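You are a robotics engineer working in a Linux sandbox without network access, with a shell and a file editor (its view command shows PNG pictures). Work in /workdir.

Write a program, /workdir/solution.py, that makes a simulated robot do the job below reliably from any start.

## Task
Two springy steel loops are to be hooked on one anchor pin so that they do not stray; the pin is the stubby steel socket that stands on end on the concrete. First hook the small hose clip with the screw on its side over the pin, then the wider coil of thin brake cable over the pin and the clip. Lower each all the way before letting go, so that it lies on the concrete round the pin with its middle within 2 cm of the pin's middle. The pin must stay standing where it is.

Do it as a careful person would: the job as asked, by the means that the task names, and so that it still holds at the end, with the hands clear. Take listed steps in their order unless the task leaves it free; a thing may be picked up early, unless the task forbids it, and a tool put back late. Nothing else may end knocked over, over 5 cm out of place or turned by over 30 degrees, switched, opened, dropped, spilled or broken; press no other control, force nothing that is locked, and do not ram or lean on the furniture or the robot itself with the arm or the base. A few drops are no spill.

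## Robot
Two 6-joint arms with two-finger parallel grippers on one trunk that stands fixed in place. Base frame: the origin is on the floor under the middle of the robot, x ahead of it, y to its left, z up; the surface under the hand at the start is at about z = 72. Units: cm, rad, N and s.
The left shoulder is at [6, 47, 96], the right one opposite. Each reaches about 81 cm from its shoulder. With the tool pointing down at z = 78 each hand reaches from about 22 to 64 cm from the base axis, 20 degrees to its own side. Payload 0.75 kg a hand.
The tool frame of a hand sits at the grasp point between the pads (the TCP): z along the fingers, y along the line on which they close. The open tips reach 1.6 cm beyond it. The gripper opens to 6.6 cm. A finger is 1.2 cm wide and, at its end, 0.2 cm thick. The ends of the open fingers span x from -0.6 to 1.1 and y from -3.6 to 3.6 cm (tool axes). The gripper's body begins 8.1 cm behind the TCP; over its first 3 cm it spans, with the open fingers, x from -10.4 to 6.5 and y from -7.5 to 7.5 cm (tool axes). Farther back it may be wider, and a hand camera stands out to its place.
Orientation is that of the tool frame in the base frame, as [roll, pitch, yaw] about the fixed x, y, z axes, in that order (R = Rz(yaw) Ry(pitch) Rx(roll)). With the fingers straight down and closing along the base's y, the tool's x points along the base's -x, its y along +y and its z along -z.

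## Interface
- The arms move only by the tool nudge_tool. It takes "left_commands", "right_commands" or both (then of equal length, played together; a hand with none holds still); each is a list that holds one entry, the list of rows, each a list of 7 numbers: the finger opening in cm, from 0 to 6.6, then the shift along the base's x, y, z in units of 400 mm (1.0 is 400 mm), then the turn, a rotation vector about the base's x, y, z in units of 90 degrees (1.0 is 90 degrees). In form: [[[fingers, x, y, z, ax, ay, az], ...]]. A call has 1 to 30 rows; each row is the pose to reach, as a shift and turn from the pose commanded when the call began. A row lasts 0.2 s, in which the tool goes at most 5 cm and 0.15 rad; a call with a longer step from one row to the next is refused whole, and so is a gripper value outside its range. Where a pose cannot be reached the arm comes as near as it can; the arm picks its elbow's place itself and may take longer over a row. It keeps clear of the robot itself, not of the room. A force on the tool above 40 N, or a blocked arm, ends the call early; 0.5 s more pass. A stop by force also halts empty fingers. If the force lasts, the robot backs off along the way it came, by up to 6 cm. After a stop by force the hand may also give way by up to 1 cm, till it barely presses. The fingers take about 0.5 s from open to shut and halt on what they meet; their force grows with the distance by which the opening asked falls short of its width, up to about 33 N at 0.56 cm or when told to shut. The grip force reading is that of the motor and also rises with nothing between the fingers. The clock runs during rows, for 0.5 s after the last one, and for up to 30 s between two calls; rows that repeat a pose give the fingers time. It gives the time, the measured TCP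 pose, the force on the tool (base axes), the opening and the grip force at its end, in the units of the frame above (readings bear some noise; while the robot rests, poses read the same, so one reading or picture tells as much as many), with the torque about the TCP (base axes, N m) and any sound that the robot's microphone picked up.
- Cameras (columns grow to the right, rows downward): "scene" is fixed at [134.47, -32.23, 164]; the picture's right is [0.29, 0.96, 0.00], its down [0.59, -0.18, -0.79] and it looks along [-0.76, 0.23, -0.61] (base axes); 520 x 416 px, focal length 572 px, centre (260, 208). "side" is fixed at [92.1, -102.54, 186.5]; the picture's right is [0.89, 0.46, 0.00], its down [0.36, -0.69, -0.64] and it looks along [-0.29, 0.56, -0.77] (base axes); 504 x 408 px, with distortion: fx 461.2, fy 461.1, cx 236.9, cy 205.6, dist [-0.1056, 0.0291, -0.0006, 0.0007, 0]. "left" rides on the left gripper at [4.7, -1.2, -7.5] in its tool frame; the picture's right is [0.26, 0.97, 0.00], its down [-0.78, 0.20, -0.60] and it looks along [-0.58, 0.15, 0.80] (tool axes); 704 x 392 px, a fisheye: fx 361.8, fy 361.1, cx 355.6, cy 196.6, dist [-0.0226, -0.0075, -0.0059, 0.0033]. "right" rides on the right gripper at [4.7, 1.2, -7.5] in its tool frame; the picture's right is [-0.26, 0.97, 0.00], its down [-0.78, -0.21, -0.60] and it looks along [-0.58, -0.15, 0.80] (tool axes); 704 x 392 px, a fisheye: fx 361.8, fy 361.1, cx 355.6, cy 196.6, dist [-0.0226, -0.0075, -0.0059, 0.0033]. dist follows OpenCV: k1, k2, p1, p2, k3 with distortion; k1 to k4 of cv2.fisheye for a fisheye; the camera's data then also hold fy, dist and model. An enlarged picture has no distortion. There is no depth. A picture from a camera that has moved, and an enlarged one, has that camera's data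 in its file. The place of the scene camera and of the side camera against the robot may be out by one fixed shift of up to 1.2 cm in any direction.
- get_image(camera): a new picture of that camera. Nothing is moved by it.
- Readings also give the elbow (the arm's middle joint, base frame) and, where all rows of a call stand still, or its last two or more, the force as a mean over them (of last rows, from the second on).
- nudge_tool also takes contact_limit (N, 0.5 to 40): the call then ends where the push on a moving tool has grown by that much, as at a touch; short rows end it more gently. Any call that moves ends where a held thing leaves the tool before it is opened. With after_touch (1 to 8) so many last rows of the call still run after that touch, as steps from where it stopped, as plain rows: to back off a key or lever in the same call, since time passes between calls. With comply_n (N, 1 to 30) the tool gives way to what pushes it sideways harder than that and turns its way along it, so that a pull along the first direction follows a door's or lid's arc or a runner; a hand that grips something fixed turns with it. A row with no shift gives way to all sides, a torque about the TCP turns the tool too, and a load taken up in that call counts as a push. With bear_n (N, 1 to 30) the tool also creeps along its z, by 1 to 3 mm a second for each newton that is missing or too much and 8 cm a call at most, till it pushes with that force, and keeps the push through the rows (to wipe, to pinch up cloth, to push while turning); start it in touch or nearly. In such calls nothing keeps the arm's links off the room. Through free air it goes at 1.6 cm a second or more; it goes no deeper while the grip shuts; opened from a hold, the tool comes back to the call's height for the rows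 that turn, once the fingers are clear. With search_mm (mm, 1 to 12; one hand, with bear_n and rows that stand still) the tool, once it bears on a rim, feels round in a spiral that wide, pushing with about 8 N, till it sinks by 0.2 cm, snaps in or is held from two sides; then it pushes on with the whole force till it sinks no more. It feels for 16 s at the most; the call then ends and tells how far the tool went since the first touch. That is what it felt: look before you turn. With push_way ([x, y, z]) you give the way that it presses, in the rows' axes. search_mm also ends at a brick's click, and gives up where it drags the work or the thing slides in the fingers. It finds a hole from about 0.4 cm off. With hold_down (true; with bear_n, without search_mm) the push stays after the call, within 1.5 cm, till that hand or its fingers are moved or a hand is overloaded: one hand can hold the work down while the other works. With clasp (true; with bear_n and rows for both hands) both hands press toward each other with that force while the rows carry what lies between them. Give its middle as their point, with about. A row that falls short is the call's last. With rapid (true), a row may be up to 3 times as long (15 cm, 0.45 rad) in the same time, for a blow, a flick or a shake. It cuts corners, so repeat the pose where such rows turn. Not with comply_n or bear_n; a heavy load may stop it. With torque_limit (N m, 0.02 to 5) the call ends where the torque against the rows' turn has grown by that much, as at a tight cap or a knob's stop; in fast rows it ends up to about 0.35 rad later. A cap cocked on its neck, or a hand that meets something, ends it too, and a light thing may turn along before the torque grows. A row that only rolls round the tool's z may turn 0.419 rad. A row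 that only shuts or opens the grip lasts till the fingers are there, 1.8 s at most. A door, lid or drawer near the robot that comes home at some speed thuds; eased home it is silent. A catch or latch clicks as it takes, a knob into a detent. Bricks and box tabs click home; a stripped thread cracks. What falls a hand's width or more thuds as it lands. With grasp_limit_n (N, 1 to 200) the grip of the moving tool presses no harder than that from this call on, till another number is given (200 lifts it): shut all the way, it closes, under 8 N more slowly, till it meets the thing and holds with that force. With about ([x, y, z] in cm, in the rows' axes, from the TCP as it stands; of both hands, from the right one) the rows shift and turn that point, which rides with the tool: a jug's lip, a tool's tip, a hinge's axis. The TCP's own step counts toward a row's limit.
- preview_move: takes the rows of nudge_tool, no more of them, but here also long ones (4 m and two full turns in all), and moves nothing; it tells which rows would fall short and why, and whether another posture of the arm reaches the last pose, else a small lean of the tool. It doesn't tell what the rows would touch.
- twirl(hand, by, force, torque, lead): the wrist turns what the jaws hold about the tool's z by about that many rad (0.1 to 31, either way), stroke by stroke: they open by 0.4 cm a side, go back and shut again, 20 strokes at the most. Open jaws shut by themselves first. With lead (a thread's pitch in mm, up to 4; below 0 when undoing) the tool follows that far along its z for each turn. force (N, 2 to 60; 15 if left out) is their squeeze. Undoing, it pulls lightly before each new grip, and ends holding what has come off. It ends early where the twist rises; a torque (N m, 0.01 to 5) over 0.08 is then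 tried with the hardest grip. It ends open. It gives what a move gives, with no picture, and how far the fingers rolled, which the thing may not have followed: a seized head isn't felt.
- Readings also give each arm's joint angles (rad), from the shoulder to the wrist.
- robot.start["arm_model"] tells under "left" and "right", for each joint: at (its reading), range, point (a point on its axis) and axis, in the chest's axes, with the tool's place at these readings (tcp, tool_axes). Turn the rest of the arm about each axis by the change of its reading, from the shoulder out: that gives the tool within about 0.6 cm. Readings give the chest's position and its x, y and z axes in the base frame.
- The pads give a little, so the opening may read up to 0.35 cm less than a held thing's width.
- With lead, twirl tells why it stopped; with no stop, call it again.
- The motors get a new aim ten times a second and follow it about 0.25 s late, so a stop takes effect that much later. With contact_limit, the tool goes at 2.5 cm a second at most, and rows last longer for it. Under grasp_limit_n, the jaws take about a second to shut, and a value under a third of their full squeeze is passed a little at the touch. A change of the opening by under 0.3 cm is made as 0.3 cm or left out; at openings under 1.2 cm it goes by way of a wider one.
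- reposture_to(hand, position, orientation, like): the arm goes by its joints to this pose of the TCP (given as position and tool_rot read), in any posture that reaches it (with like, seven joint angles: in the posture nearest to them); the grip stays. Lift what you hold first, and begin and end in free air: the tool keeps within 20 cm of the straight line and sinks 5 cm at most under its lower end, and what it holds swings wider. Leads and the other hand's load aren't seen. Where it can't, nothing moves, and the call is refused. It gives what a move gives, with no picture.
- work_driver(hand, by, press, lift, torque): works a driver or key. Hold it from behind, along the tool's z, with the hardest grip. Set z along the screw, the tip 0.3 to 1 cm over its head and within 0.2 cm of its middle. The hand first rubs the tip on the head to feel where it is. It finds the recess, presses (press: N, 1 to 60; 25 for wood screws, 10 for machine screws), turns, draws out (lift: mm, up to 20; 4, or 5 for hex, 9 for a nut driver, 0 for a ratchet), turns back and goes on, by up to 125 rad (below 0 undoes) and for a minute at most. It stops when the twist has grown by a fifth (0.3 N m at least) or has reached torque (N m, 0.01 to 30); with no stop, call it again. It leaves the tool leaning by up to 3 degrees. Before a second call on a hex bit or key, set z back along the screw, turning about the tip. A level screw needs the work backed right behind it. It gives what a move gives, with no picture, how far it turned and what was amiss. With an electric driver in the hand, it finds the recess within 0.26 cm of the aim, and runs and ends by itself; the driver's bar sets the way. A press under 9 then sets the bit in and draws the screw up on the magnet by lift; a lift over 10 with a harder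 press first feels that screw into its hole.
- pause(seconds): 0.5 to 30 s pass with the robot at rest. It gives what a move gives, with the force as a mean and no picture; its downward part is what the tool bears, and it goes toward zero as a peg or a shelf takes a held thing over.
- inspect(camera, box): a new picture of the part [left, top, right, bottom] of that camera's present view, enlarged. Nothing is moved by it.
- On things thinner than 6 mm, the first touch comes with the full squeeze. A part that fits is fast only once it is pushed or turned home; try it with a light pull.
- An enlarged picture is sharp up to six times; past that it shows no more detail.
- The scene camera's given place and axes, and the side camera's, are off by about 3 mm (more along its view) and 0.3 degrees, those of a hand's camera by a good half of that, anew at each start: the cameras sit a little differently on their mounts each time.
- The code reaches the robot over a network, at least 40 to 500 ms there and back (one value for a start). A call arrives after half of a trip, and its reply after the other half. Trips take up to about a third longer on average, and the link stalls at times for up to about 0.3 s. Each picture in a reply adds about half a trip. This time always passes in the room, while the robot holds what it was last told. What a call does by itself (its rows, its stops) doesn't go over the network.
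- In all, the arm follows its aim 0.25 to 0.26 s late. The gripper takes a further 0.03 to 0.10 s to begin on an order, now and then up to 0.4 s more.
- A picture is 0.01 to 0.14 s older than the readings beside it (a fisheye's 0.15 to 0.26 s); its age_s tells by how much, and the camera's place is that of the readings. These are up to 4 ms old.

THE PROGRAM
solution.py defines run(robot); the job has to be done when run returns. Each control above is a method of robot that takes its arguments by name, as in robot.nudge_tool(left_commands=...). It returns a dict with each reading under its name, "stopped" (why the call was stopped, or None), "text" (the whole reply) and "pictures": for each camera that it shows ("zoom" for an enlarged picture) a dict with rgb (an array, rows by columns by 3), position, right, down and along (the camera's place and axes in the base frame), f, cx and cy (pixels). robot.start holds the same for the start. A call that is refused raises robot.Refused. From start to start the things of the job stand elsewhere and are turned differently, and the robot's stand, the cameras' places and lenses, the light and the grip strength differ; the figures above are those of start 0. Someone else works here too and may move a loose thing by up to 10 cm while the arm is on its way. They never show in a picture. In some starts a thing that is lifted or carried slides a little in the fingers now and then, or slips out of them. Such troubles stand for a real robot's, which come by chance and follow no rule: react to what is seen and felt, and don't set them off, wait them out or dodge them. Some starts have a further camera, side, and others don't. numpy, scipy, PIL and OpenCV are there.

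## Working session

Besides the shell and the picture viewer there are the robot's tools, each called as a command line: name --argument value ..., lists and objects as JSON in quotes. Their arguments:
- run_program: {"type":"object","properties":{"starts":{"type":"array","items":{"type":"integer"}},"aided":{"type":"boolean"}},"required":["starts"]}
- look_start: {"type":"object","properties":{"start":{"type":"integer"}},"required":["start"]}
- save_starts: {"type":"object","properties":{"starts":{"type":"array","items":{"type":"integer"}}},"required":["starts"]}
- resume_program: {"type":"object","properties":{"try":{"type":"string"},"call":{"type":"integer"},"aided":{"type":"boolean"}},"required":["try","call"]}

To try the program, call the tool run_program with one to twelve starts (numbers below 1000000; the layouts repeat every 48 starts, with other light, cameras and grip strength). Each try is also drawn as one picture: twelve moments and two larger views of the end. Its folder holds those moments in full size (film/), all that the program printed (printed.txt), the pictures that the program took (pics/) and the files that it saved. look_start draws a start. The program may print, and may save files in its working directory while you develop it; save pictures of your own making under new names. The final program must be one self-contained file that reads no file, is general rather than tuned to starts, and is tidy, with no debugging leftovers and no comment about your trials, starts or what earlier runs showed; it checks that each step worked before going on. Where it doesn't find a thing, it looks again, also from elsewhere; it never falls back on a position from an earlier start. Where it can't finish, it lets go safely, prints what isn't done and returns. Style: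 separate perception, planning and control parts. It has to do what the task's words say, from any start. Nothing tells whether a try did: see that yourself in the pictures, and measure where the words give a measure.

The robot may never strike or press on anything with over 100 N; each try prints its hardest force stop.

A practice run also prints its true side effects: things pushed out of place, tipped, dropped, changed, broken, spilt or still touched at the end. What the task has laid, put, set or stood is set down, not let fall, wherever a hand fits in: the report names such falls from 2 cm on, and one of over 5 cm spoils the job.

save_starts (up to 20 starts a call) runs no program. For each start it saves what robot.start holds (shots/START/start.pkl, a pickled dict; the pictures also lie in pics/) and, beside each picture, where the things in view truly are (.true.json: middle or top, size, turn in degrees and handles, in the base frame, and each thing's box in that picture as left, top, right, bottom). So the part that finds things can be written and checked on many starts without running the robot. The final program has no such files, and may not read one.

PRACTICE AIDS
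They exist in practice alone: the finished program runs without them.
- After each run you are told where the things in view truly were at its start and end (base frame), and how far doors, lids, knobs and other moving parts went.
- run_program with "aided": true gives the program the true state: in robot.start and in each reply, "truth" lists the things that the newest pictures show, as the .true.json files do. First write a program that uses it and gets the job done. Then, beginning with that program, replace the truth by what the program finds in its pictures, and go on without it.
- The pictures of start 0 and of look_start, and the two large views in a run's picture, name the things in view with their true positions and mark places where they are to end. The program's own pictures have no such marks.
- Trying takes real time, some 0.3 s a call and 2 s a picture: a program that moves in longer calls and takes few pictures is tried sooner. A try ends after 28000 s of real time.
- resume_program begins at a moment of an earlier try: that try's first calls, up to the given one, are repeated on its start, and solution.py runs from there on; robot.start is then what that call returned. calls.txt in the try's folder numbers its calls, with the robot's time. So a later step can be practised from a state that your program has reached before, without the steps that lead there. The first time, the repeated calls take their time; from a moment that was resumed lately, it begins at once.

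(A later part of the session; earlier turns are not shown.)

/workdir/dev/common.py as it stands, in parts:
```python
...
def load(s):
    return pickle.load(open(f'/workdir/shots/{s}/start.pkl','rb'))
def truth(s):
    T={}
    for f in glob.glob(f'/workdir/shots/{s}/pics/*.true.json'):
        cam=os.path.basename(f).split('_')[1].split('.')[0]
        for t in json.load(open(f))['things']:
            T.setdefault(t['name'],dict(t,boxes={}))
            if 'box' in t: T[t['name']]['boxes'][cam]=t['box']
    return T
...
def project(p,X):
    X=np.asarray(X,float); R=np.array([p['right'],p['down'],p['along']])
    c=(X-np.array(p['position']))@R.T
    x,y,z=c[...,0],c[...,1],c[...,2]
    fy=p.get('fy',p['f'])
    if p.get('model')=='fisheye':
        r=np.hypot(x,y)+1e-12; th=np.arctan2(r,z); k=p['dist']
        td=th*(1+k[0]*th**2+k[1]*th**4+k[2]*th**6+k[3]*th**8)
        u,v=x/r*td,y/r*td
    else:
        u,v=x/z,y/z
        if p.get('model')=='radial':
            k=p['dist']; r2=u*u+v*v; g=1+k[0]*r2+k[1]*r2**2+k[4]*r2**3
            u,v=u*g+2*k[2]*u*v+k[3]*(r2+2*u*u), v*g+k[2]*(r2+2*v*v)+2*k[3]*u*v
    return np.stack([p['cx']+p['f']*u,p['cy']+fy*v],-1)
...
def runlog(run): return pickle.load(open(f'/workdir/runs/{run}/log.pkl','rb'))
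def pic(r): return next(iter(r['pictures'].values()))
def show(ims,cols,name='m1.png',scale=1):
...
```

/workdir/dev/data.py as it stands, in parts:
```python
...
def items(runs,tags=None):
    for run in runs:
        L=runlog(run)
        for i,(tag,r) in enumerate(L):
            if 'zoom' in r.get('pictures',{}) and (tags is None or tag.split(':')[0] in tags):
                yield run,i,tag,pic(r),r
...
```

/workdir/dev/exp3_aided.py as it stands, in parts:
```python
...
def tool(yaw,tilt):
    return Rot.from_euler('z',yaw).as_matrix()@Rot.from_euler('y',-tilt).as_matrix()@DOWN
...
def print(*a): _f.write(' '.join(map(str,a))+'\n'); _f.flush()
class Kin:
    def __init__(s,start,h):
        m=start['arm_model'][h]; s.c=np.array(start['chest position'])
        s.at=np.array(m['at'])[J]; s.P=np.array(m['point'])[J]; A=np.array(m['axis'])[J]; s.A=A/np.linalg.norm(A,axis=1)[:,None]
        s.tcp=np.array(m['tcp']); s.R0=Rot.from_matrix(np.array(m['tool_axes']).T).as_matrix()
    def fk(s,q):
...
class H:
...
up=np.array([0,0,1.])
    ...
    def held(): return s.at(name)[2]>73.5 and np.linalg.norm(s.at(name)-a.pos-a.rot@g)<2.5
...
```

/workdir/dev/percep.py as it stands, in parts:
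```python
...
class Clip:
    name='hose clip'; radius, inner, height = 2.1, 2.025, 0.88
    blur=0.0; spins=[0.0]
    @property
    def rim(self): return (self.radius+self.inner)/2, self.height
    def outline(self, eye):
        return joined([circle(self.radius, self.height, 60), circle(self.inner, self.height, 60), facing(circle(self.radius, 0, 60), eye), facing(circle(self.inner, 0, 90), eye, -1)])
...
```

View /workdir/runs/007_start25/film.png

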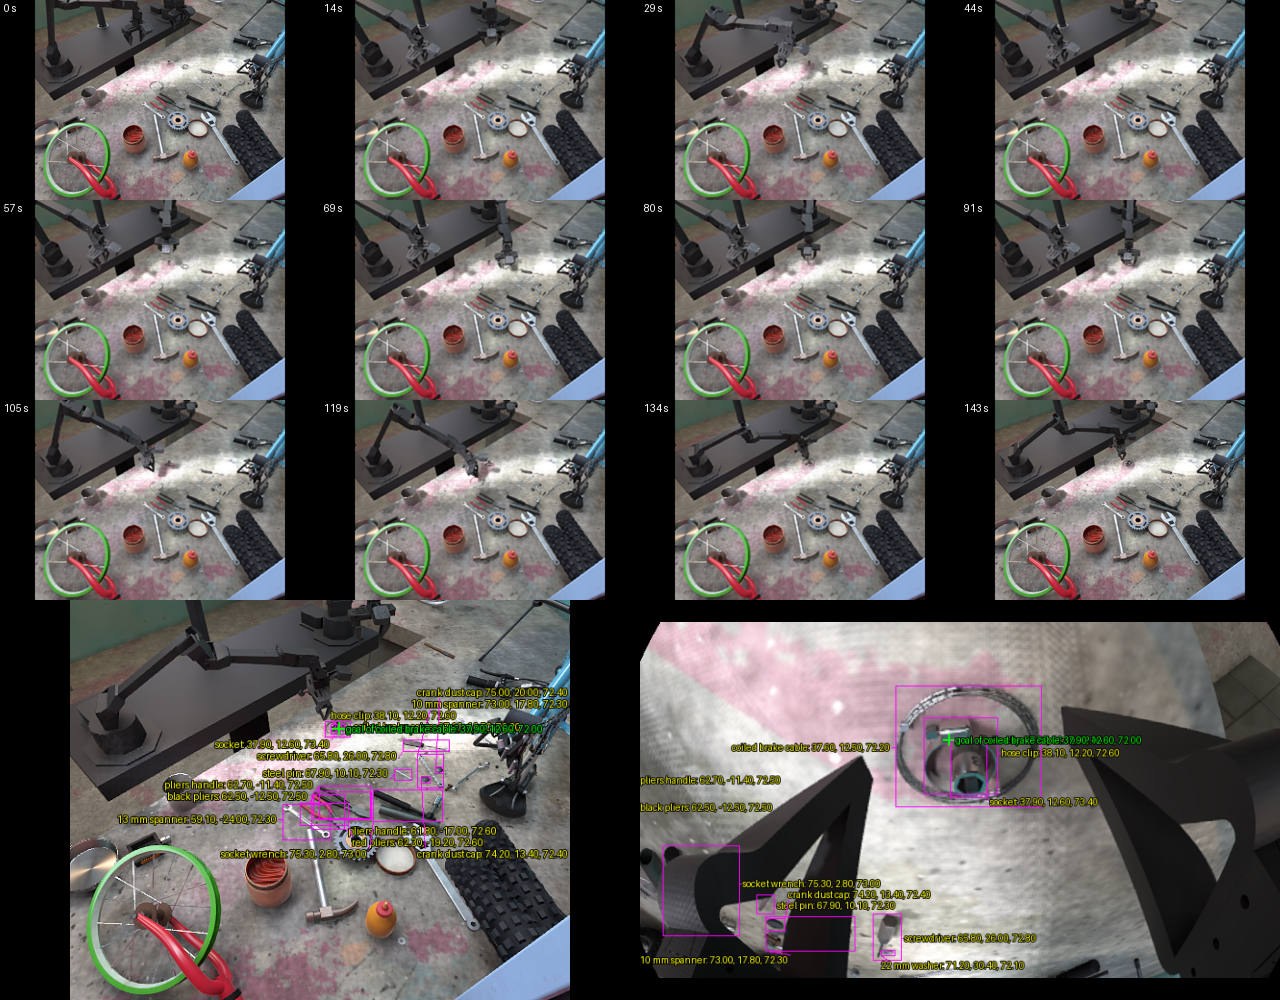

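```bash
cd /workdir; cat > dev/main.py <<'E'
"""Hook a hose clip and then a coil of brake cable over a socket that stands on the concrete.

Perception fits the outlines of the three things to the edges in enlarged hand-camera pictures.
Planning picks the hand, its lean and its turn by reach and clearance. Control moves the soft arms
along straight lines and feels for the concrete. Units are cm and rad, in the base frame.
"""
from dataclasses import dataclass, replace
from itertools import product

import cv2
import numpy as np
from scipy import ndimage
from scipy.spatial.transform import Rotation

UP = np.array([0.0, 0.0, 1.0])
SURFACE = 72.0  # nominal height of the concrete


class Trouble(Exception):
    """A step did not work."""


class Stopped(Trouble):
    """The robot ended a move early."""


# --------------------------------------------------------------------------------------- geometry

def turn(vector):
    return cv2.Rodrigues(np.asarray(vector, float))[0]


def turn_between(start, end):
    """The rotation vector that takes one frame to another."""
    return Rotation.from_matrix(end @ start.T).as_rotvec()


def turn_onto(a, b):
    """The smallest rotation that takes direction a to direction b."""
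    axis = np.cross(a, b)
    sine = np.linalg.norm(axis)
    return turn(axis / max(sine, 1e-12) * np.arctan2(sine, a @ b))


def unit(vectors):
    return vectors / np.linalg.norm(vectors, axis=-1, keepdims=True)


def heading(yaw):
    return np.array([np.cos(yaw), np.sin(yaw), 0.0])


def flat(vector):
    return vector * [1, 1, 0]


def apart(a, b):
    """Distance as seen from above."""
    return np.linalg.norm(flat(a - b))


@dataclass
class Pose:
    position: np.ndarray
    frame: np.ndarray

    def shifted(self, shift):
        return Pose(self.position + shift, self.frame)

    def path_to(self, other, shares):
        spin = turn_between(self.frame, other.frame)
        return [Pose(self.position + share * (other.position - self.position), turn(share * spin) @ self.frame)
                for share in shares]

    def steps_to(self, other, shift, angle):
        far = np.linalg.norm(other.position - self.position)
        spin = np.linalg.norm(turn_between(self.frame, other.frame))
        return int(np.ceil(max(1, far / shift, spin / angle)))


# ------------------------------------------------------------------------------ perception: shapes
# An outline is a pair of arrays, points and tangents, in a frame at the middle of the thing's base.

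def circle(radius, z, count):
    angles = np.arange(count) * 2 * np.pi / count
    cos, sin, zero = np.cos(angles), np.sin(angles), np.zeros(count)
    return np.c_[radius * cos, radius * sin, zero + z], np.c_[-sin, cos, zero]


def line(start, end, count):
    start, way = np.asarray(start, float), np.subtract(end, start)
    return start + np.linspace(0.15, 0.85, count)[:, None] * way, np.tile(unit(way), (count, 1))


def facing(arc, eye, side=1):
    """The part of a circle whose outer (1) or inner (-1) side the eye sees."""
    points, tangents = arc
    seen = side * ((eye - points)[:, :2] * points[:, :2]).sum(1) > 0
    return points[seen], tangents[seen]


def joined(parts):
    return tuple(np.vstack(arrays) for arrays in zip(*parts))


class Clip:
    """A thin band with a screw housing on its outside, gripped across."""
    name = "hose clip"
    radius, inner, height = 2.1, 2.025, 0.88
    rim, strands, blur = (2.06, 0.88), 1, 0.0
    faint, sure = 0.22, 0.42  # fit that is worth a closer look; fit that is believed
    opening, squeeze, held_width, release = 6.6, 16, (3.4, 5.8), 1.5

    def outline(self, eye):
        return joined([circle(self.radius, self.height, 60), circle(self.inner, self.height, 60),
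                       facing(circle(self.radius, 0, 60), eye), facing(circle(self.inner, 0, 90), eye, -1)])

    @staticmethod
    def screw_outlines():
        """Lengthwise and crosswise edges of a screw on the x axis, with its head at either end."""
        lengthwise = [line([2.93, -0.9, 0.5], [2.93, 0.9, 0.5], 10), line([2.5, -0.8, 1.0], [2.5, 0.8, 1.0], 6)]
        crosswise = [line([2.2, y, 0.6], [2.9, y, 0.6], 5) for y in (-1.45, -0.85, 0.85, 1.45)]
        return joined(lengthwise), joined(crosswise)

    def posts(self, screw):
        band = circle(2.06, 0, 36)[0]
        housing = np.array([[2.52, y, 0] for y in np.linspace(-1.1, 1.1, 7)]) @ turn(screw * UP).T
        return np.vstack([np.c_[band[:, :2], np.tile([0.08, 1.05], (36, 1))],
                          np.c_[housing[:, :2], np.tile([0.42, 1.2], (7, 1))]])


class Coil:
    """A few turns of cable, gripped by its wall."""
    name = "coil of brake cable"
    radius, height = 3.98, 0.4
    rim, strands, blur = (3.98, 0.2), 2.5, 0.22
    faint, sure = 0.28, 0.5
    opening, squeeze, held_width, release = 2.4, 200, (0.2, 1.3), 0.85

    def outline(self, eye):
        return circle(self.radius, self.height / 2, 120)

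    def posts(self, screw):
        return np.c_[circle(self.radius, 0, 60)[0][:, :2], np.tile([0.3, 0.45], (60, 1))]


class Pin:
    """A socket on end: a cylinder with a hexagonal hole in its top."""
    name = "pin"
    radius, hexagon, height = 0.915, 0.74, 2.72
    rim, strands, blur = (0.86, 2.72), 1, 0.0
    faint, sure = 0.35, 0.5

    def outline(self, eye):
        corners = circle(self.hexagon, self.height, 6)[0]
        parts = [circle(*self.rim, 48)] + [line(corners[k - 1], corners[k], 7) for k in range(6)]
        far = np.hypot(*eye[:2])
        if far > 3 * self.radius:
            parts.append(facing(circle(self.radius, 0, 40), eye))
            for side in (-1, 1):
                flank = self.radius * heading(np.arctan2(eye[1], eye[0]) + side * np.arccos(self.radius / far))
                parts.append(line(flank + UP, flank + self.height * UP, 8))
        return joined(parts)

    def posts(self, screw):
        return np.array([[0, 0, 0.95, 2.8]])


CLIP, COIL, PIN = Clip(), Coil(), Pin()


# ---------------------------------------------------------------------------- perception: pictures

def sharp_edges(rgb):
    """Sub-pixel places and normals of thin, sharp edges; the concrete's soft mottling gives few."""
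    image = np.log(rgb.astype(np.float32) + 25)
    image = 0.7 * image + 0.3 * image.mean(2, keepdims=True)
    fine = cv2.GaussianBlur(image, (0, 0), 1.3)
    band = fine - cv2.GaussianBlur(image, (0, 0), 4.0)
    bx, by, fx, fy = (cv2.Sobel(layer, cv2.CV_32F, *way, scale=1 / 8)
                      for layer in (band, fine) for way in ((1, 0), (0, 1)))
    strength = np.sqrt(np.maximum((bx * fx + by * fy).mean(2), 0))
    cos2, sin2 = (bx * fx - by * fy).mean(2), (bx * fy + by * fx).mean(2)
    weight = strength / (np.hypot(cos2, sin2) + 1e-12)
    cos2, sin2, mean = (cv2.GaussianBlur(layer, (0, 0), 1.6) for layer in (cos2 * weight, sin2 * weight, strength))
    aligned = np.hypot(cos2, sin2)
    noise = min(np.median(aligned), 1.8 * np.percentile(aligned, 25))
    keep = (aligned > max(2.6 * noise, 0.002)) & (aligned > 0.6 * mean)
    keep &= strength > 0.15 * cv2.dilate(strength, np.ones((9, 9)))
    keep[:4] = keep[-4:] = keep[:, :4] = keep[:, -4:] = False

    v, u = np.nonzero(keep)
    angle = np.arctan2(sin2[v, u], cos2[v, u]) / 2
    normals = np.c_[np.cos(angle), np.sin(angle)]
    before, here, after = (ndimage.map_coordinates(strength, [v + k * normals[:, 1], u + k * normals[:, 0]], order=1)
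                           for k in (-1, 0, 1))
    crest = (here > before) & (here >= after)
    mask = np.zeros(strength.shape, np.uint8)
    mask[v[crest], u[crest]] = 1
    _, chain, boxes, _ = cv2.connectedComponentsWithStats(mask)
    crest &= boxes[:, 2:4].max(1)[chain[v, u]] >= 7
    shift = 0.5 * (before - after)[crest] / (before + after - 2 * here)[crest]
    return np.c_[u, v][crest] + shift[:, None] * normals[crest], normals[crest]


class View:
    """The edges in one enlarged picture, with the camera that took it."""

    def __init__(self, picture):
        self.position = np.array(picture["position"], float)
        self.axes = Rotation.from_matrix([picture["right"], picture["down"], picture["along"]]).as_matrix()
        self.focal, self.middle = picture["f"], np.array([picture["cx"], picture["cy"]]) - 0.5
        self.points, self.normals = sharp_edges(picture["rgb"])
        index = np.zeros(picture["rgb"].shape[:2], np.float32)
        columns, rows = np.round(self.points).astype(int).T
        index[rows, columns] = np.arange(len(self.points)) + 1
        self.index = np.where(index > 0, index, cv2.dilate(index, np.ones((1, 2)))).astype(int) - 1

    def project(self, points):
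        local = (points - self.position) @ self.axes.T
        return self.middle + self.focal * local[..., :2] / np.maximum(local[..., 2:], 0.5)

    def scale(self, place):
        """Pixels per cm at a place."""
        return self.focal / max((place - self.position) @ self.axes[2], 2.0)

    def on_plane(self, origin, frame):
        """The edge points and their normals, cast on the x-y plane of a frame."""
        eye = (self.position - origin) @ frame
        rays = [np.c_[(pixels - self.middle) / self.focal, np.ones(len(pixels))] @ self.axes @ frame
                for pixels in (self.points, self.points + self.normals[:, ::-1] * [0.5, -0.5])]
        down = unit(rays[0])[:, 2] < -0.2
        points, ahead = (eye[:2] - eye[2] * ray[down, :2] / ray[down, 2:] for ray in rays)
        return points, unit(ahead - points)[:, ::-1] * [1, -1]

    def match(self, points, tangents, width):
        """For each outline point: its normal in the picture, and the gaps to and pulls of like edges."""
        pixels = self.project(points)
        normals = unit(self.project(points + 0.01 * tangents) - pixels + 1e-9)[:, ::-1] * [1, -1]
        steps = np.arange(-2.5 * width, 2.5 * width + 0.1, 0.7)
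        at = np.round(pixels[:, None] + steps[:, None] * normals[:, None]).astype(int)
        rows, columns = self.index.shape
        hit = self.index[at[..., 1].clip(0, rows - 1), at[..., 0].clip(0, columns - 1)]
        gaps = np.einsum("ijk,ik->ij", self.points[hit] - pixels[:, None], normals)
        alike = (hit >= 0) & (np.abs(np.einsum("ijk,ik->ij", self.normals[hit], normals)) > 0.95)
        for k in (1, 2):
            alike[:, k:] &= ~(alike[:, :-k] & (np.abs(gaps[:, k:] - gaps[:, :-k]) < 1))
        return normals, gaps, alike * np.exp(-0.5 * (gaps / width) ** 2)


# ----------------------------------------------------------------------------- perception: fitting

@dataclass
class Guess:
    """Where a thing's base is expected, and how far off that may be sideways, in height and in tilt."""
    place: np.ndarray
    wide: float
    high: float
    tilt: float = 0.07


@dataclass
class Sighting:
    shape: object
    place: np.ndarray
    frame: np.ndarray
    merit: float = 0.0  # share of the outline that is seen, less a toll for lying far from the guess
    screw: float = 0.0  # direction of the clip's screw

    @property
    def axis(self):
        return self.frame[:, 2]

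    @property
    def top(self):
        return self.place + self.shape.rim[1] * self.axis

    def posts(self):
        """The thing as upright posts: rows of x, y, radius and height."""
        return self.shape.posts(self.screw) + [*self.place[:2], 0, 0]


def circle_centres(points, normals, radius, span, count):
    """The best supported centres of circles of one radius, with their votes."""
    cell = 0.06 * radius
    size = 2 * int(span / cell) + 3
    votes = np.zeros((size, size, 16), np.float32)
    for way in (normals, -normals):
        at = np.round((points + radius * way) / cell).astype(int) + size // 2
        sector = (np.arctan2(way[:, 1], way[:, 0]) * 8 / np.pi + 16).astype(int) % 16
        inside = ((at >= 0) & (at < size)).all(1)
        votes[at[inside, 0], at[inside, 1], sector[inside]] = 1
    tally = np.minimum(cv2.GaussianBlur(votes, (0, 0), 0.8), 0.35).sum(2)
    tally -= 0.5 * cv2.GaussianBlur(tally, (0, 0), 4)
    peaks = np.argwhere((tally == cv2.dilate(tally, np.ones((5, 5)))) & (tally > 0.5))
    values = tally[tuple(peaks.T)]
    return [(values[k], (peaks[k] - size // 2) * cell) for k in np.argsort(-values)[:count]]


def seeds(view, shape, guess):
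    """Rough poses at which the edges suggest the shape's top rim, best first."""
    radius, height = shape.rim
    across = unit(np.cross(UP, guess.place - view.position) + 1e-9)
    found = []
    for tilt in (0, -1.1 * guess.tilt, 1.1 * guess.tilt):
        frame = turn(across * tilt)
        origin = guess.place + height * frame[:, 2]
        points, normals = view.on_plane(origin, frame)
        for size in (1, 0.96, 1.04, 0.92, 1.08):
            for votes, centre in circle_centres(points, normals, radius * size, 2.5 * guess.wide, 6):
                top = view.position + (origin + frame[:, :2] @ centre - view.position) / size
                found.append((votes, top - height * frame[:, 2], frame))
    return [seed[1:] for seed in sorted(found, key=lambda seed: -seed[0])]


def refine(view, shape, place, frame, guess, tolerances):
    """Pull the outline onto the edges, once for each tolerance (a share of the shape's radius)."""
    scale = view.scale(place)
    stiffness = np.array([guess.wide, guess.wide, guess.high, guess.tilt, guess.tilt, 1.0]) ** -2.0

    def strain():
        return np.r_[place - guess.place, -frame[1, 2], frame[0, 2], 0]

    def outline():
        return [part @ frame.T for part in shape.outline((view.position - place) @ frame)]

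    for tolerance in tolerances:
        width = max(tolerance * shape.radius * scale, shape.blur * scale, 1.0)
        arms, tangents = outline()
        normals, gaps, pulls = view.match(place + arms, tangents, width)
        total = pulls.sum(1)
        gap = (pulls * gaps).sum(1) / (total + 1e-9)
        weight = total / (total + 0.35 * shape.strands) / (2 * width) ** 2
        local = (place + arms - view.position) @ view.axes.T
        depth = np.maximum(local[:, 2:], 0.5)
        slope = np.c_[normals, -(normals * local[:, :2] / depth).sum(1)] * view.focal / depth @ view.axes
        rows = np.c_[slope, np.cross(arms, slope)]
        step = np.linalg.solve(rows.T @ (weight[:, None] * rows) + np.diag(stiffness),
                               1.4 * rows.T @ (weight * gap) - stiffness * strain())
        place, frame = place + step[:3], turn(step[3:]) @ frame

    arms, tangents = outline()
    pulls = view.match(place + arms, tangents, max(shape.blur * scale, 0.012 * scale, 1.0))[2]
    seen = np.minimum(pulls.sum(1) / shape.strands, 1) if shape.strands > 1 else pulls.max(1)
    return Sighting(shape, place, frame, seen.mean() - 0.008 * stiffness @ strain() ** 2)


def best_apart(view, sightings, pixels):
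    """The three best sightings that lie so many pixels from each other."""
    kept = []
    for sighting in sorted(sightings, key=lambda s: -s.merit):
        if all(np.linalg.norm(view.project(sighting.top) - view.project(k.top)) > pixels for k in kept):
            kept.append(sighting)
    return kept[:3]


def find(view, shape, guess):
    """Sightings of a shape near a guess, best first."""
    chance = np.random.default_rng(0)
    rough = [refine(view, shape, place, frame @ turn(UP * chance.uniform(0, 7)), guess, (0.05, 0.035, 0.02))
             for place, frame in seeds(view, shape, guess)[:40]]
    found = []
    for best in best_apart(view, rough, 6):
        promising = all(best.merit > 0.6 * other.merit for other in found)
        for shake in range(24 if promising else 3):
            top = best.top + (best.top - view.position) * chance.normal(0, 0.012)
            top += chance.normal(0, 0.02 * shape.radius, 3)
            frame = turn(chance.normal(0, [0.05, 0.05, 0])) @ best.frame @ turn(UP * chance.uniform(0, 7) * (shake % 2))
            other = refine(view, shape, top - shape.rim[1] * frame[:, 2], frame, guess, (0.03, 0.015, 0, 0))
            best = max(best, other, key=lambda s: s.merit)
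        found.append(refine(view, shape, best.place, best.frame, guess, (0, 0, 0, 0)))
    return best_apart(view, found, 30)


def screw_direction(view, clip):
    """The direction from the clip's middle in which its screw's edges are seen best."""
    width = max(1.0, 0.06 * view.scale(clip.place))
    outlines = CLIP.screw_outlines()

    def support(angle):
        frame = turn_onto(UP, clip.axis) @ turn(angle * UP)
        return np.prod([view.match(clip.place + points @ frame.T, tangents @ frame.T, width)[2].max(1).mean() + 0.02
                        for points, tangents in outlines])

    return max(np.radians(np.arange(0, 360, 2)), key=support)


def recognise(view, shape, guess):
    """The sighting of a shape near a guess, or None where none is good enough to act on."""
    found = find(view, shape, guess)
    if not found or found[0].merit < shape.sure:
        return None
    return replace(found[0], screw=screw_direction(view, found[0])) if shape is CLIP else found[0]


# --------------------------------------------------------------------------------------- planning

TIP = np.array([0.3, 0.0, 1.6])  # midway between the fingertips, in the tool frame
TIP_HALF_WIDTH = 0.55
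LEANS = np.radians(np.arange(0, 43, 3.5))
SWINGS = np.radians(np.arange(-96, 97, 8))
HANDOVER_COST = 3.0


class Chain:
    """Kinematics and reach of one arm."""
    JOINTS = [0, 1, 3, 4, 5, 6]

    def __init__(self, start, side):
        model = start["arm_model"][side]
        chest = Pose(np.array(start["chest position"]), Rotation.from_matrix(start["chest axes"]).as_matrix().T)
        self.readings = np.array(model["at"])[self.JOINTS]
        self.points = chest.position + np.array(model["point"])[self.JOINTS] @ chest.frame.T
        self.axes = unit(np.array(model["axis"])[self.JOINTS] @ chest.frame.T)
        self.tool = Pose(chest.position + chest.frame @ model["tcp"],
                         chest.frame @ Rotation.from_matrix(model["tool_axes"]).as_matrix().T)
        self.shoulder, elbow, wrist = self.points[[1, 2, 4]]
        self.span = np.linalg.norm(elbow - self.shoulder) + np.linalg.norm(wrist - elbow)
        self.hand_length = np.linalg.norm(self.tool.position - wrist)
        self.least_rise = np.arcsin(unit(elbow - self.shoulder)[2]) + model["at"][1] - model["range"][1][1]

    def forward(self, joints):
        """The tool's pose and the Jacobian."""
        rotation, shift, axes, points = np.eye(3), np.zeros(3), [], []
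        for axis, point, angle in zip(self.axes, self.points, joints - self.readings):
            axes.append(rotation @ axis)
            points.append(rotation @ point + shift)
            rotation = rotation @ turn(axis * angle)
            shift = points[-1] - rotation @ point
        position = rotation @ self.tool.position + shift
        jacobian = np.vstack([np.cross(axes, position - np.array(points)).T, np.transpose(axes)])
        return Pose(position, rotation @ self.tool.frame), jacobian

    def inverse(self, pose, joints):
        for _ in range(30):
            now, jacobian = self.forward(joints)
            step = np.linalg.solve(jacobian, np.r_[pose.position - now.position, turn_between(now.frame, pose.frame)])
            joints = joints + step * 0.2 / max(np.abs(step).max(), 0.2)
            joints[2] = max(joints[2], 0.25)
            if np.abs(step).max() < 1e-5:
                break
        return joints

    def bearing(self, place):
        return np.arctan2(*(place - self.shoulder)[1::-1])

    def strain(self, pose, margin):
        """A cost that grows as the arm or its wrist comes near straight; infinite beyond its reach."""
        reach = pose.position - self.hand_length * pose.frame[:, 2] - self.shoulder
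        far = np.linalg.norm(reach)
        spare = self.span * np.cos(max(self.least_rise - np.arcsin(reach[2] / far), 0.2)) - far
        if spare < margin:
            return np.inf
        forearm = turn(unit(np.cross(UP, reach)) * np.arccos(far / self.span)) @ reach / far
        bend = np.arccos(np.clip(forearm @ pose.frame[:, 2], -1, 1))
        if not 0.3 + 0.1 * margin < bend < 2.0:
            return np.inf
        return 2 * np.exp((margin - spare) / 1.5) + np.exp((0.6 - bend) / 0.12)


@dataclass
class Stance:
    """How a hand stands at a ring that lies on the concrete."""
    yaw: float  # the direction that the camera faces and the fingers lean toward
    lean: float
    aside: float  # the ring's middle along the tool's y
    offset: np.ndarray  # the ring's middle from the place aimed at
    cost: float

    @property
    def frame(self):
        return hand_frame(self.yaw, self.lean)

    def pose(self, place):
        """The tool's pose with its fingertips on the concrete."""
        frame = self.frame
        corner = TIP_HALF_WIDTH * np.sin(self.lean) * UP
        return Pose(place + self.offset + corner - frame @ (TIP + [0, self.aside, 0]), frame)


@dataclass
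class Plan:
    side: str
    ring: Sighting
    pick: Stance
    goal: np.ndarray
    drop: Stance
    on_pin: bool

    @property
    def cost(self):
        return self.pick.cost + self.drop.cost + (self.pick.lean / 0.4) ** 2


def hand_frame(yaw, lean):
    return turn([0, 0, yaw]) @ turn([0, -lean, 0]) @ np.diag([-1.0, 1, -1])


def hand_outline(opening):
    """Points on the wedge-shaped fingers and on the camera, in the tool frame."""
    fingers = [TIP + [across * (TIP_HALF_WIDTH + 0.33 * rise), side * (opening / 2 + thickness), -rise]
               for rise, across, side in product((0, 0.6, 1.2, 2, 3), (-1, 0, 1), (-1, 1))
               for thickness in (0.1 * rise, 0.15 + 0.44 * rise)]
    return np.array(fingers + list(product((4.3, 6.5), (-2.4, -0.8, 0.8, 2.4), (-7.3,))))


def clearance(points, posts):
    """The least gap between points and posts that stand on the concrete."""
    beside = np.linalg.norm(points[:, None, :2] - posts[:, :2], axis=2) - posts[:, 2]
    return np.maximum(beside, points[:, 2:] - SURFACE - posts[:, 3]).min(initial=np.inf)


def posts_gap(first, second):
    beside = np.linalg.norm(first[:, None, :2] - second[:, :2], axis=2)
    return (beside - first[:, 2:3] - second[:, 2]).min(initial=np.inf)


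def crowding(gap):
    return 12 * np.exp(-gap / 0.35)


def posts_near(things, place):
    return np.vstack([np.empty((0, 4))] + [thing.posts() for thing in things if apart(thing.place, place) < 18])


def across_clip(clip, yaw):
    """Where the clip's middle lies between fingers that are centred on it, and how much its screw adds."""
    posts = CLIP.posts(clip.screw - yaw)
    posts = posts[np.abs(posts[:, 0]) < 1.2 + posts[:, 2]]
    low, high = (posts[:, 1] - posts[:, 2]).min(), (posts[:, 1] + posts[:, 2]).max()
    return -(low + high) / 2, high - low - 2 * CLIP.radius


def stances(chain, place, lean, aside):
    """The reachable stances at a place, costed by the arm's strain."""
    for swing in SWINGS:
        stance = Stance(chain.bearing(place) + swing, lean, aside, np.zeros(3), 0.0)
        stance.cost = chain.strain(stance.pose(place), 0.8) + 0.3 * swing ** 2
        if np.isfinite(stance.cost):
            yield stance


def hand_clearance(stance, place, outline, posts):
    pose = stance.pose(place)
    return clearance(pose.position + outline @ pose.frame.T, posts)


def best_pick(chain, ring, others, lean, aside):
    posts, outline = posts_near(others, ring.place), hand_outline(ring.shape.opening)
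    options = list(stances(chain, ring.place, lean, aside))
    for stance in options:
        if ring.shape is CLIP:
            stance.aside, extra = across_clip(ring, stance.yaw)
            stance.cost += 3 * min(extra, 0.7)
        stance.cost += crowding(hand_clearance(stance, ring.place, outline, posts))
    return min(options, key=lambda stance: stance.cost, default=None)


def best_drop(chain, shape, goal, others, lean, aside):
    posts, outline = posts_near(others, goal), hand_outline(1.4 if shape is COIL else shape.opening)
    shifts = [np.zeros(3)]
    if shape is COIL and any(apart(thing.place, goal) < shape.radius for thing in others):
        shifts = [np.array([x, y, 0]) for x, y in product(np.linspace(-1.2, 1.2, 9), repeat=2)]
    ring_posts = shape.posts(0) if shape is COIL else np.empty((0, 4))
    tolls = [crowding(posts_gap(ring_posts + [*(goal + shift)[:2], 0, 0], posts)) + (shift @ shift) ** 2
             for shift in shifts]
    options = [replace(stance, offset=shifts[k], cost=stance.cost + tolls[k])
               for stance in stances(chain, goal, lean, aside) for k in np.argsort(tolls)[:12]]
    for stance in options:
        stance.cost += crowding(hand_clearance(stance, goal, outline, posts))
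    return min(options, key=lambda stance: stance.cost, default=None)


def best_carry(chains, ring, goal, others, on_pin):
    """The cheapest way for one hand to take a ring to a goal; it keeps its lean, so the ring stays level."""
    best = None
    asides = (-COIL.radius, COIL.radius) if ring.shape is COIL else (0.0,)
    for lean, side, aside in product(LEANS, chains, asides):
        if best and (lean / 0.4) ** 2 > best.cost:
            break
        pick = best_pick(chains[side], ring, others, lean, aside)
        drop = pick and best_drop(chains[side], ring.shape, goal, others, lean, aside)
        if drop:
            plan = Plan(side, ring, pick, goal, drop, on_pin)
            best = plan if best is None or plan.cost < best.cost else best
    return best


def plan_transfer(chains, ring, pin, others):
    """Straight onto the pin, or first to a free spot where the other hand can take the ring over."""
    direct = best_carry(chains, ring, pin.place, others, True)
    if direct and direct.cost < 2 * HANDOVER_COST:
        return direct
    posts = np.vstack([thing.posts() for thing in others])

    def awkwardness(spot):
        room = clearance(spot[None], posts) - ring.shape.radius
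        return max(apart(spot, chain.shoulder) for chain in chains.values()) + 3 * max(0, 5.5 - room)

    spot = min((np.array([x, y, SURFACE]) for x, y in product(range(36, 50), range(-12, 13))), key=awkwardness)
    first = best_carry(chains, ring, spot, others, False)
    second = best_carry(chains, replace(ring, place=spot), pin.place, others, True)
    if first and second and (not direct or first.cost + second.cost + HANDOVER_COST < direct.cost):
        return first
    if not direct:
        raise Trouble(f"no hand can take the {ring.shape.name} to the pin")
    return direct


def viewpoint(chain, camera, place, distance, swing):
    """A pose from which the hand's camera sees a place clear of the fingers, as steeply as it can."""
    sight = camera + distance * unit(np.array([-0.41, -camera[1] / 9, 0.91]))
    for lean in np.radians(np.arange(-15, 45, 5)):
        frame = hand_frame(chain.bearing(place) + swing, lean)
        pose = Pose(place - frame @ sight, frame)
        if np.isfinite(chain.strain(pose, 1.5)):
            return pose
    return None


def search_spots(shift):
    """Middles of overlapping pictures that cover the concrete within reach."""
    rows = ((36, (25, 8, -8, -25)), (49, (33, 16, 0, -16, -33)), (61, (25, 8, -8, -25)))
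    return [np.array([x, y + shift, SURFACE]) for x, ys in rows for y in ys]


def lies_round(ring, pin, others):
    """Whether a ring lies round the pin, near its middle and not on top of anything."""
    gap = posts_gap(ring.posts(), posts_near([thing for thing in others if thing.shape is not PIN], pin.place))
    level = ring.axis @ pin.axis > np.cos(0.15)
    return level and apart(ring.place, pin.place) < min(1.7, ring.shape.radius - 0.8) and gap > 0


# ---------------------------------------------------------------------------------------- control

class Arm:
    """One arm with its hand and camera. Each joint's aim leads it by its sag and its friction."""

    def __init__(self, robot, side):
        self.robot, self.side = robot, side
        self.chain = Chain(robot.start, side)
        self.read(robot.start)
        self.aim, self.opening, self.bias = self.pose, 6.6, np.zeros(6)
        self.lens = robot.start["pictures"][side]
        self.camera = (self.lens["position"] - self.pose.position) @ self.pose.frame
        self.camera_axes = np.array([self.lens[axis] for axis in ("right", "down", "along")]) @ self.pose.frame

    def read(self, reply):
        self.pose = Pose(np.array(reply[f"{self.side}_position"]),
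                         Rotation.from_euler("xyz", reply[f"{self.side}_tool_rot"]).as_matrix())
        self.joints = np.array(reply[f"{self.side}_joint angles"])
        self.width = reply[f"{self.side}_width"]

    def view(self, place, radius):
        """An enlarged picture of so many cm round a place."""
        ray = self.camera_axes @ ((place - self.pose.position) @ self.pose.frame - self.camera)
        angle = np.arccos(unit(ray)[2])
        size = np.array(self.lens["rgb"].shape[1::-1])
        pixel = [self.lens["cx"], self.lens["cy"]] + self.lens["f"] * angle * unit(ray[:2] + 1e-9)
        pixel = np.clip(pixel, 30, size - 30)
        half = np.minimum(max(59, self.lens["f"] * radius / np.linalg.norm(ray)), np.minimum(pixel, size - pixel))
        box = [int(edge) for edge in (*(pixel - half), *(pixel + half))]
        return View(self.robot.inspect(camera=self.side, box=box)["pictures"]["zoom"])

    def send(self, poses, **options):
        for first in range(0, len(poses), 30):
            part = poses[first:first + 30]
            rows = [[self.opening, *((pose.position - self.aim.position) / 40).tolist(),
                     *(turn_between(self.aim.frame, pose.frame) / (np.pi / 2)).tolist()] for pose in part]
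            reply = self.robot.nudge_tool(**{f"{self.side}_commands": [rows]}, **options)
            self.read(reply)
            self.aim = self.pose if reply["stopped"] else part[-1]
            if reply["stopped"]:
                raise Stopped(reply["stopped"])

    def slack(self, pose):
        """How far each joint's aim lies from the joint on average, and its friction band round that."""
        lever = apart(pose.position, self.chain.shoulder) / 50
        return (self.bias + [0, -0.02 * lever, 0, 0, 0, 0],
                np.array([0.003, 0.009 + 0.011 * lever, 0.008, 0.002, 0.005, 0.003]))

    def lag(self):
        """The joints' angles, and how far their aims lie from them."""
        joints = self.chain.inverse(self.pose, self.joints[Chain.JOINTS])
        return joints, self.chain.inverse(self.aim, joints) - joints

    def move(self, goal, step=2.0, learn=True):
        """Go straight to a pose, so many cm a row."""
        joints, lag = self.lag()
        mean, band = self.slack(self.pose)
        way, marks, driven = np.clip((lag - mean) / band, -1, 1), joints, np.zeros(6, bool)
        shares = np.linspace(0, 1, self.pose.steps_to(goal, step, 0.06 * step) + 1)[1:]
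        aims = [self.aim]
        for pose in self.pose.path_to(goal, (shares + np.sin(shares * np.pi / 2)) / 2):
            joints = self.chain.inverse(pose, joints)
            turning = np.abs(joints - marks) > 0.002
            way, marks = np.where(turning, np.sign(joints - marks), way), np.where(turning, joints, marks)
            driven |= turning
            mean, band = self.slack(pose)
            aim = self.chain.forward(joints + mean + way * band)[0]
            aims += aims[-1].path_to(aim, np.linspace(0, 1, aims[-1].steps_to(aim, 4.5, 0.14) + 1)[1:])
        self.send(aims[1:] + aims[-1:])
        if learn:
            self.bias += driven * np.clip(0.6 * (self.lag()[1] - mean - way * band), -band / 2, band / 2)

    def travel(self, goal):
        """Move high above the things, where a stop by force comes from the joints' own friction."""
        try:
            self.move(goal, 2.5)
        except Stopped:
            self.move(goal, 1.2)

    def reach(self, goal, step=0.8, tolerance=0.2):
        """Move near the things, and make sure that the hand got there."""
        for _ in range(3):
            self.move(goal, step)
            miss = np.linalg.norm(self.pose.position - goal.position)
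            if miss < tolerance:
                return
        if miss > 0.4 + tolerance:
            raise Trouble(f"the {self.side} hand stays {miss:.1f} cm off its aim")

    def touch(self, goal):
        """Step down through a pose until the hand is held up; gives its height above that pose."""
        level = self.pose.position[2]
        while level > goal.position[2] - 1.5:
            before, level = self.pose.position[2], level - 0.25
            self.move(Pose(flat(goal.position) + level * UP, goal.frame), learn=False)
            now = self.pose.position[2]
            if now - level > 0.3 and before - now < 0.1:
                return now - goal.position[2]
        raise Trouble("the hand does not meet the concrete")

    def rise(self, height):
        """Go straight up until the fingertips are so high above the concrete."""
        tips = (self.pose.position + self.pose.frame @ TIP)[2] - SURFACE
        if tips < height:
            self.move(self.pose.shifted((height - tips) * UP), 1.0)

    def fingers(self, opening, **options):
        self.opening = float(min(opening, 6.6))
        self.send([self.aim] * 4, **options)

    def parking(self):
        outward = np.sign(self.chain.shoulder[1])
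        return Pose(np.array([32, 33 * outward, SURFACE + 23]), hand_frame(-0.5 * outward, 0))

    def begin(self):
        """Park by the joints, which also makes the arm's aim known exactly."""
        pose = self.parking()
        try:
            self.read(self.robot.reposture_to(
                hand=self.side, position=pose.position.tolist(), like=self.joints.tolist(),
                orientation=Rotation.from_matrix(pose.frame).as_euler("xyz").tolist()))
            self.aim = pose
        except self.robot.Refused:
            self.park()

    def park(self):
        if np.linalg.norm(self.pose.position - self.parking().position) > 3:
            self.rise(7)
            self.travel(self.parking())


class Transfer:
    """Carries out one plan: picks a ring up, brings it to its goal and sets it down."""
    CARRY = 4.0  # height of the ring's underside on the way: above the pin, and no higher than it must be

    def __init__(self, arm, plan, pin):
        self.arm, self.plan, self.pin, self.shape = arm, plan, pin, plan.ring.shape
        self.taken_at = None  # the tool's pose when it gripped
        self.held = None  # the ring in the tool frame

    def run(self):
        try:
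            self.pick()
            self.carry()
            if self.plan.on_pin:
                self.hook()
            else:
                self.set_down(self.pose_for(self.plan.goal))
        except Trouble:
            self.back_out()
            raise

    def holding(self):
        low, high = self.shape.held_width
        return self.arm.opening == 0 and low < self.arm.width < high

    def leaned(self, stance, place):
        """The stance, leaning a little more where the place turns out to need that."""
        for extra in np.radians(range(8)):
            option = replace(stance, lean=stance.lean + extra)
            if np.isfinite(self.arm.chain.strain(option.pose(place), 0.3)):
                return option
        raise Trouble(f"the {self.arm.side} hand cannot reach")

    def pick(self):
        arm, shape, ring, stance = self.arm, self.shape, self.plan.ring, self.plan.pick
        back = -(1.5 + 4 * np.tan(stance.lean)) * heading(stance.yaw)
        arm.opening = shape.opening
        arm.travel(stance.pose(ring.place).shifted(back + 8 * UP))
        arm.move(stance.pose(ring.place).shifted(back + 4.2 * UP), 1.0)
        ring = recognise(arm.view(ring.place, shape.radius + 2.5), shape, Guess(ring.place, 1.5, 0.6, 0.09))
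        if ring is None or apart(ring.place, self.plan.ring.place) > 2.8:
            raise Trouble(f"the {shape.name} is no longer where it was")

        stance = self.leaned(stance, ring.place)
        if shape is CLIP:
            stance = replace(stance, aside=across_clip(ring, stance.yaw)[0])
        arm.reach(stance.pose(ring.place).shifted(3.6 * UP), tolerance=0.3)
        arm.reach(stance.pose(ring.place).shifted(1.9 * UP), tolerance=0.3)
        ring = recognise(arm.view(ring.place, shape.radius + 1.2), shape, Guess(ring.place, 0.5, 0.4, 0.09))
        if ring is None:
            raise Trouble(f"the {shape.name} is not under the hand")
        grip = stance.pose(ring.place)
        arm.reach(grip.shifted(1.5 * UP))
        arm.move(grip.shifted(0.5 * UP), 0.5, learn=False)
        if arm.touch(grip) > 0.85:
            raise Trouble(f"a finger came down on something beside the {shape.name}")

        arm.fingers(0, grasp_limit_n=shape.squeeze)
        self.taken_at = Pose(arm.pose.position, grip.frame)
        if not self.holding():
            raise Trouble(f"the fingers missed the {shape.name}")
        self.held = Sighting(shape, (ring.place - grip.position) @ grip.frame, grip.frame.T)
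        self.plan.drop = replace(self.plan.drop, lean=stance.lean)
        arm.move(self.taken_at.shifted((self.CARRY - 1) * UP), 0.7)
        self.check_hold()

    def check_hold(self):
        """Feel and see that the ring is still in the fingers, and note how it sits there."""
        pose, shape = self.arm.pose, self.shape
        if not self.holding():
            raise Trouble(f"the {shape.name} has slipped out")
        place = pose.position + pose.frame @ self.held.place
        view = self.arm.view(place, shape.radius + 1.5)
        ring = recognise(view, shape, Guess(place, 0.7, 0.5, 0.12)) or recognise(view, shape, Guess(place, 1.2, 1, 0.35))
        if ring is None:
            raise Trouble(f"the {shape.name} is not seen in the fingers")
        self.held = Sighting(shape, (ring.place - pose.position) @ pose.frame, pose.frame.T @ ring.frame)

    def pose_for(self, place, up=UP):
        """The tool's pose at which the ring rests at a place, on concrete whose normal seems to be up."""
        frame = self.leaned(self.plan.drop, place).frame
        level = turn_onto(up, UP) @ frame
        underside = self.held.place + circle(self.shape.radius, 0, 24)[0] @ self.held.frame.T
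        lowest = min((underside @ level.T)[:, 2].min(), (level @ TIP)[2])
        middle = level @ (self.held.place + self.held.axis * self.shape.height / 2)
        return Pose(place + self.plan.drop.offset - flat(middle) - lowest * UP, frame)

    def carry(self):
        """Bring the ring near its goal, but not yet over the pin."""
        arm, plan = self.arm, self.plan
        ground = self.taken_at.position[2] - replace(plan.pick, lean=plan.drop.lean).pose(plan.ring.place).position[2]
        plan.goal = plan.goal + ground * UP
        over = self.pose_for(plan.goal).shifted(self.CARRY * UP)
        way = flat(plan.ring.place - plan.goal)
        share = min(1.0, (self.shape.radius + 4) / max(np.linalg.norm(way), 0.1)) if plan.on_pin else 0.0
        lifted = Pose(flat(arm.pose.position) + over.position[2] * UP, self.taken_at.frame)
        arm.move(lifted, 0.7)
        arm.reach(over.path_to(lifted, [share])[0], 1.5, 0.4)

    def see_pin(self, place, wide):
        view = self.arm.view(place + 2 * UP, 2.2 + wide)
        return recognise(view, PIN, Guess(place, wide, 0.5))

    def hook(self):
        arm, yaw, pin = self.arm, self.plan.drop.yaw, None
        over = self.pose_for(self.plan.goal).shifted(self.CARRY * UP - self.plan.drop.offset)
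        sight = over.frame @ (self.held.place - arm.camera)
        through = flat(sight) / sight[2] * (self.CARRY + self.shape.height / 2 - PIN.height)
        for ahead, aside in ((0, 0), (-1.3, 0), (1.1, 0), (0, 1.4), (0, -1.4), (-3, 0), (-7, 0)):
            arm.reach(over.shifted(through + ahead * heading(yaw) + aside * heading(yaw + np.pi / 2)), 0.8, 0.4)
            pin = self.see_pin(self.plan.goal, 1.4)
            if pin:
                break
        else:
            raise Trouble("the pin is no longer where it was")

        self.check_hold()
        arm.reach(self.pose_for(pin.place, pin.axis).shifted(3.6 * UP), 0.6)
        pin = self.see_pin(pin.place, 0.4) or pin
        self.check_hold()
        rest = self.pose_for(pin.place, pin.axis)
        arm.reach(rest.shifted(3.3 * UP), 0.5)
        self.set_down(rest)

    def set_down(self, rest, insist=False):
        arm = self.arm
        for height in (1.8, 0.7):
            arm.move(rest.shifted(height * UP), 0.5, learn=height > 1)
            if not insist and np.linalg.norm(arm.pose.position - rest.position - height * UP) > 0.7:
                raise Trouble(f"the {self.shape.name} is held up on its way down")
        if arm.touch(rest) > 0.8 and not insist:
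            raise Trouble(f"the {self.shape.name} rests on something")
        if not self.holding():
            raise Trouble(f"the {self.shape.name} has slipped out")
        self.let_go()

    def let_go(self):
        self.arm.fingers(max(1.4, self.arm.width + self.shape.release))
        self.arm.rise(7)

    def back_out(self):
        """Put a ring that is still held back where it was taken, and lift the hand clear."""
        if self.holding():
            try:
                self.arm.rise(self.CARRY)
                self.arm.reach(self.taken_at.shifted(self.CARRY * UP), 1.0, 0.4)
                self.set_down(self.taken_at, insist=True)
            except Trouble:
                pass
        if self.holding():
            self.let_go()
        self.arm.rise(7)


# ---------------------------------------------------------------------------------------- the job

class Scene:
    """What has been seen where, and the looking that keeps it up to date."""

    def __init__(self, arms):
        self.arms = arms
        self.things = {}  # the last sighting of each shape
        self.fresh = set()  # shapes that have been seen since anything was touched
        self.tiles = {}  # wide pictures taken since then

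    def stale(self):
        self.fresh.clear()
        self.tiles.clear()

    def others(self, shape):
        return [thing for thing in self.things.values() if thing.shape is not shape]

    def take(self, side):
        """One arm, with the other out of its way."""
        for arm in self.arms.values():
            if arm.side != side:
                arm.park()
        return self.arms[side]

    def face(self, place, distance, swing):
        """Bring the nearer hand's camera to look at a place; None where it cannot."""
        arm = min(self.arms.values(), key=lambda arm: apart(place, arm.chain.shoulder))
        pose = viewpoint(arm.chain, arm.camera, flat(place) + SURFACE * UP, distance, swing)
        if pose is None:
            return None
        self.take(arm.side).rise(6)
        arm.opening = 6.6
        arm.travel(pose)
        return arm

    def look_closely(self, shape, place, swing):
        """Look for a thing at a place, and for those that were last seen next to it."""
        arm = self.face(place, 20, swing)
        if arm is None:
            return False

        def sight(shape, place):
            place = flat(place) + SURFACE * UP
            return recognise(arm.view(place + UP, shape.radius + 3.5), shape, Guess(place, 2, 1))

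        thing = sight(shape, place)
        if thing is None:
            return False
        level = turn_onto(thing.axis, UP)
        near = [sight(other.shape, other.place) for other in self.others(shape) if apart(other.place, place) < 8]
        for seen in filter(None, [thing] + near):
            place = arm.pose.position + level @ (seen.place - arm.pose.position)
            self.things[seen.shape] = replace(seen, place=flat(place) + SURFACE * UP, frame=level @ seen.frame)
            self.fresh.add(seen.shape)
        return True

    def search(self, shape, spot, swing, least):
        """Take a wide picture of a spot, and follow up what might be the thing."""
        key = (*spot, swing)
        if key not in self.tiles:
            arm = self.face(spot, 34, swing)
            self.tiles[key] = arm and arm.view(spot, 12)
        leads = find(self.tiles[key], shape, Guess(spot, 8, 1.2)) if self.tiles[key] else []
        return any(self.look_closely(shape, lead.place, swing) for lead in leads[:2] if lead.merit > least)

    def locate(self, shape):
        if shape in self.fresh:
            return self.things[shape]
        last = self.things.get(shape)
        if last and self.look_closely(shape, last.place, 0.0):
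            return self.things[shape]
        if last:
            self.tiles.clear()
        for swing, shift, share in ((0.0, 0, 1.0), (0.5, 7, 0.8), (-0.5, -7, 0.65)):
            spots = search_spots(shift)
            if last:
                spots = sorted(spots + [last.place], key=lambda spot: apart(spot, last.place))
            else:
                spots.sort(key=lambda spot: ((*spot, swing) not in self.tiles, spot[0] > 55, spot[1] < 0))
            if any(self.search(shape, spot, swing, share * shape.faint) for spot in spots):
                return self.things[shape]
        raise LookupError(f"the {shape.name} was not found")


def hook_rings(arms, lowered):
    """Hook the rings in their order. Those that have been set down round the pin are kept in lowered."""
    scene = Scene(arms)
    chains = {side: arm.chain for side, arm in arms.items()}
    for shape in (PIN, CLIP, COIL):
        scene.locate(shape)
    for _ in range(14):
        pin = scene.locate(PIN)
        for shape in (CLIP, COIL):
            ring = scene.locate(shape)
            beneath = [scene.things[CLIP]] if shape is COIL else []
            if shape not in lowered or not lies_round(ring, scene.things[PIN], beneath):
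                break
        else:
            return
        lowered.discard(shape)
        pin = scene.things[PIN]
        plan = plan_transfer(chains, ring, pin, scene.others(shape))
        transfer = Transfer(scene.take(plan.side), plan, pin)
        try:
            transfer.run()
            ring.place = flat(plan.goal + plan.drop.offset) + SURFACE * UP
            if plan.on_pin:
                lowered.add(shape)
        except Trouble as trouble:
            print(f"Trying the {shape.name} again: {trouble}")
            if transfer.held and transfer.arm.opening == 0:
                pose = transfer.arm.pose
                ring.place = flat(pose.position + pose.frame @ transfer.held.place) + SURFACE * UP
        scene.stale()
    raise Trouble("too many attempts")


def run(robot):
    arms = {side: Arm(robot, side) for side in ("left", "right")}
    lowered = set()
    try:
        for arm in arms.values():
            arm.begin()
        hook_rings(arms, lowered)
        print("Both loops lie round the pin.")
    except (Trouble, LookupError, robot.Refused) as trouble:
        missing = " and ".join(shape.name for shape in (CLIP, COIL) if shape not in lowered)
        print(f"Not done: {trouble}. Not hooked: {missing or 'nothing, but the result is unchecked'}.")
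    for arm in arms.values():
        try:
            arm.park()
        except (Trouble, robot.Refused) as trouble:
            print(f"The {arm.side} hand could not be parked: {trouble}")
E
cat > dev/plansim.py <<'E'
from common import *
import main as M, time, sys
np.set_printoptions(precision=1,suppress=True,linewidth=200)
def boxdist(t,P):
    c=np.array(t['centre']); d=(P-c)@M.turn(M.UP*np.radians(t['yaw'])); h=np.array(t['size'])/2
    if t['name']=='open tin': return np.maximum(np.hypot(d[:,0],d[:,1])-4.2,P[:,2]-79.5).min()
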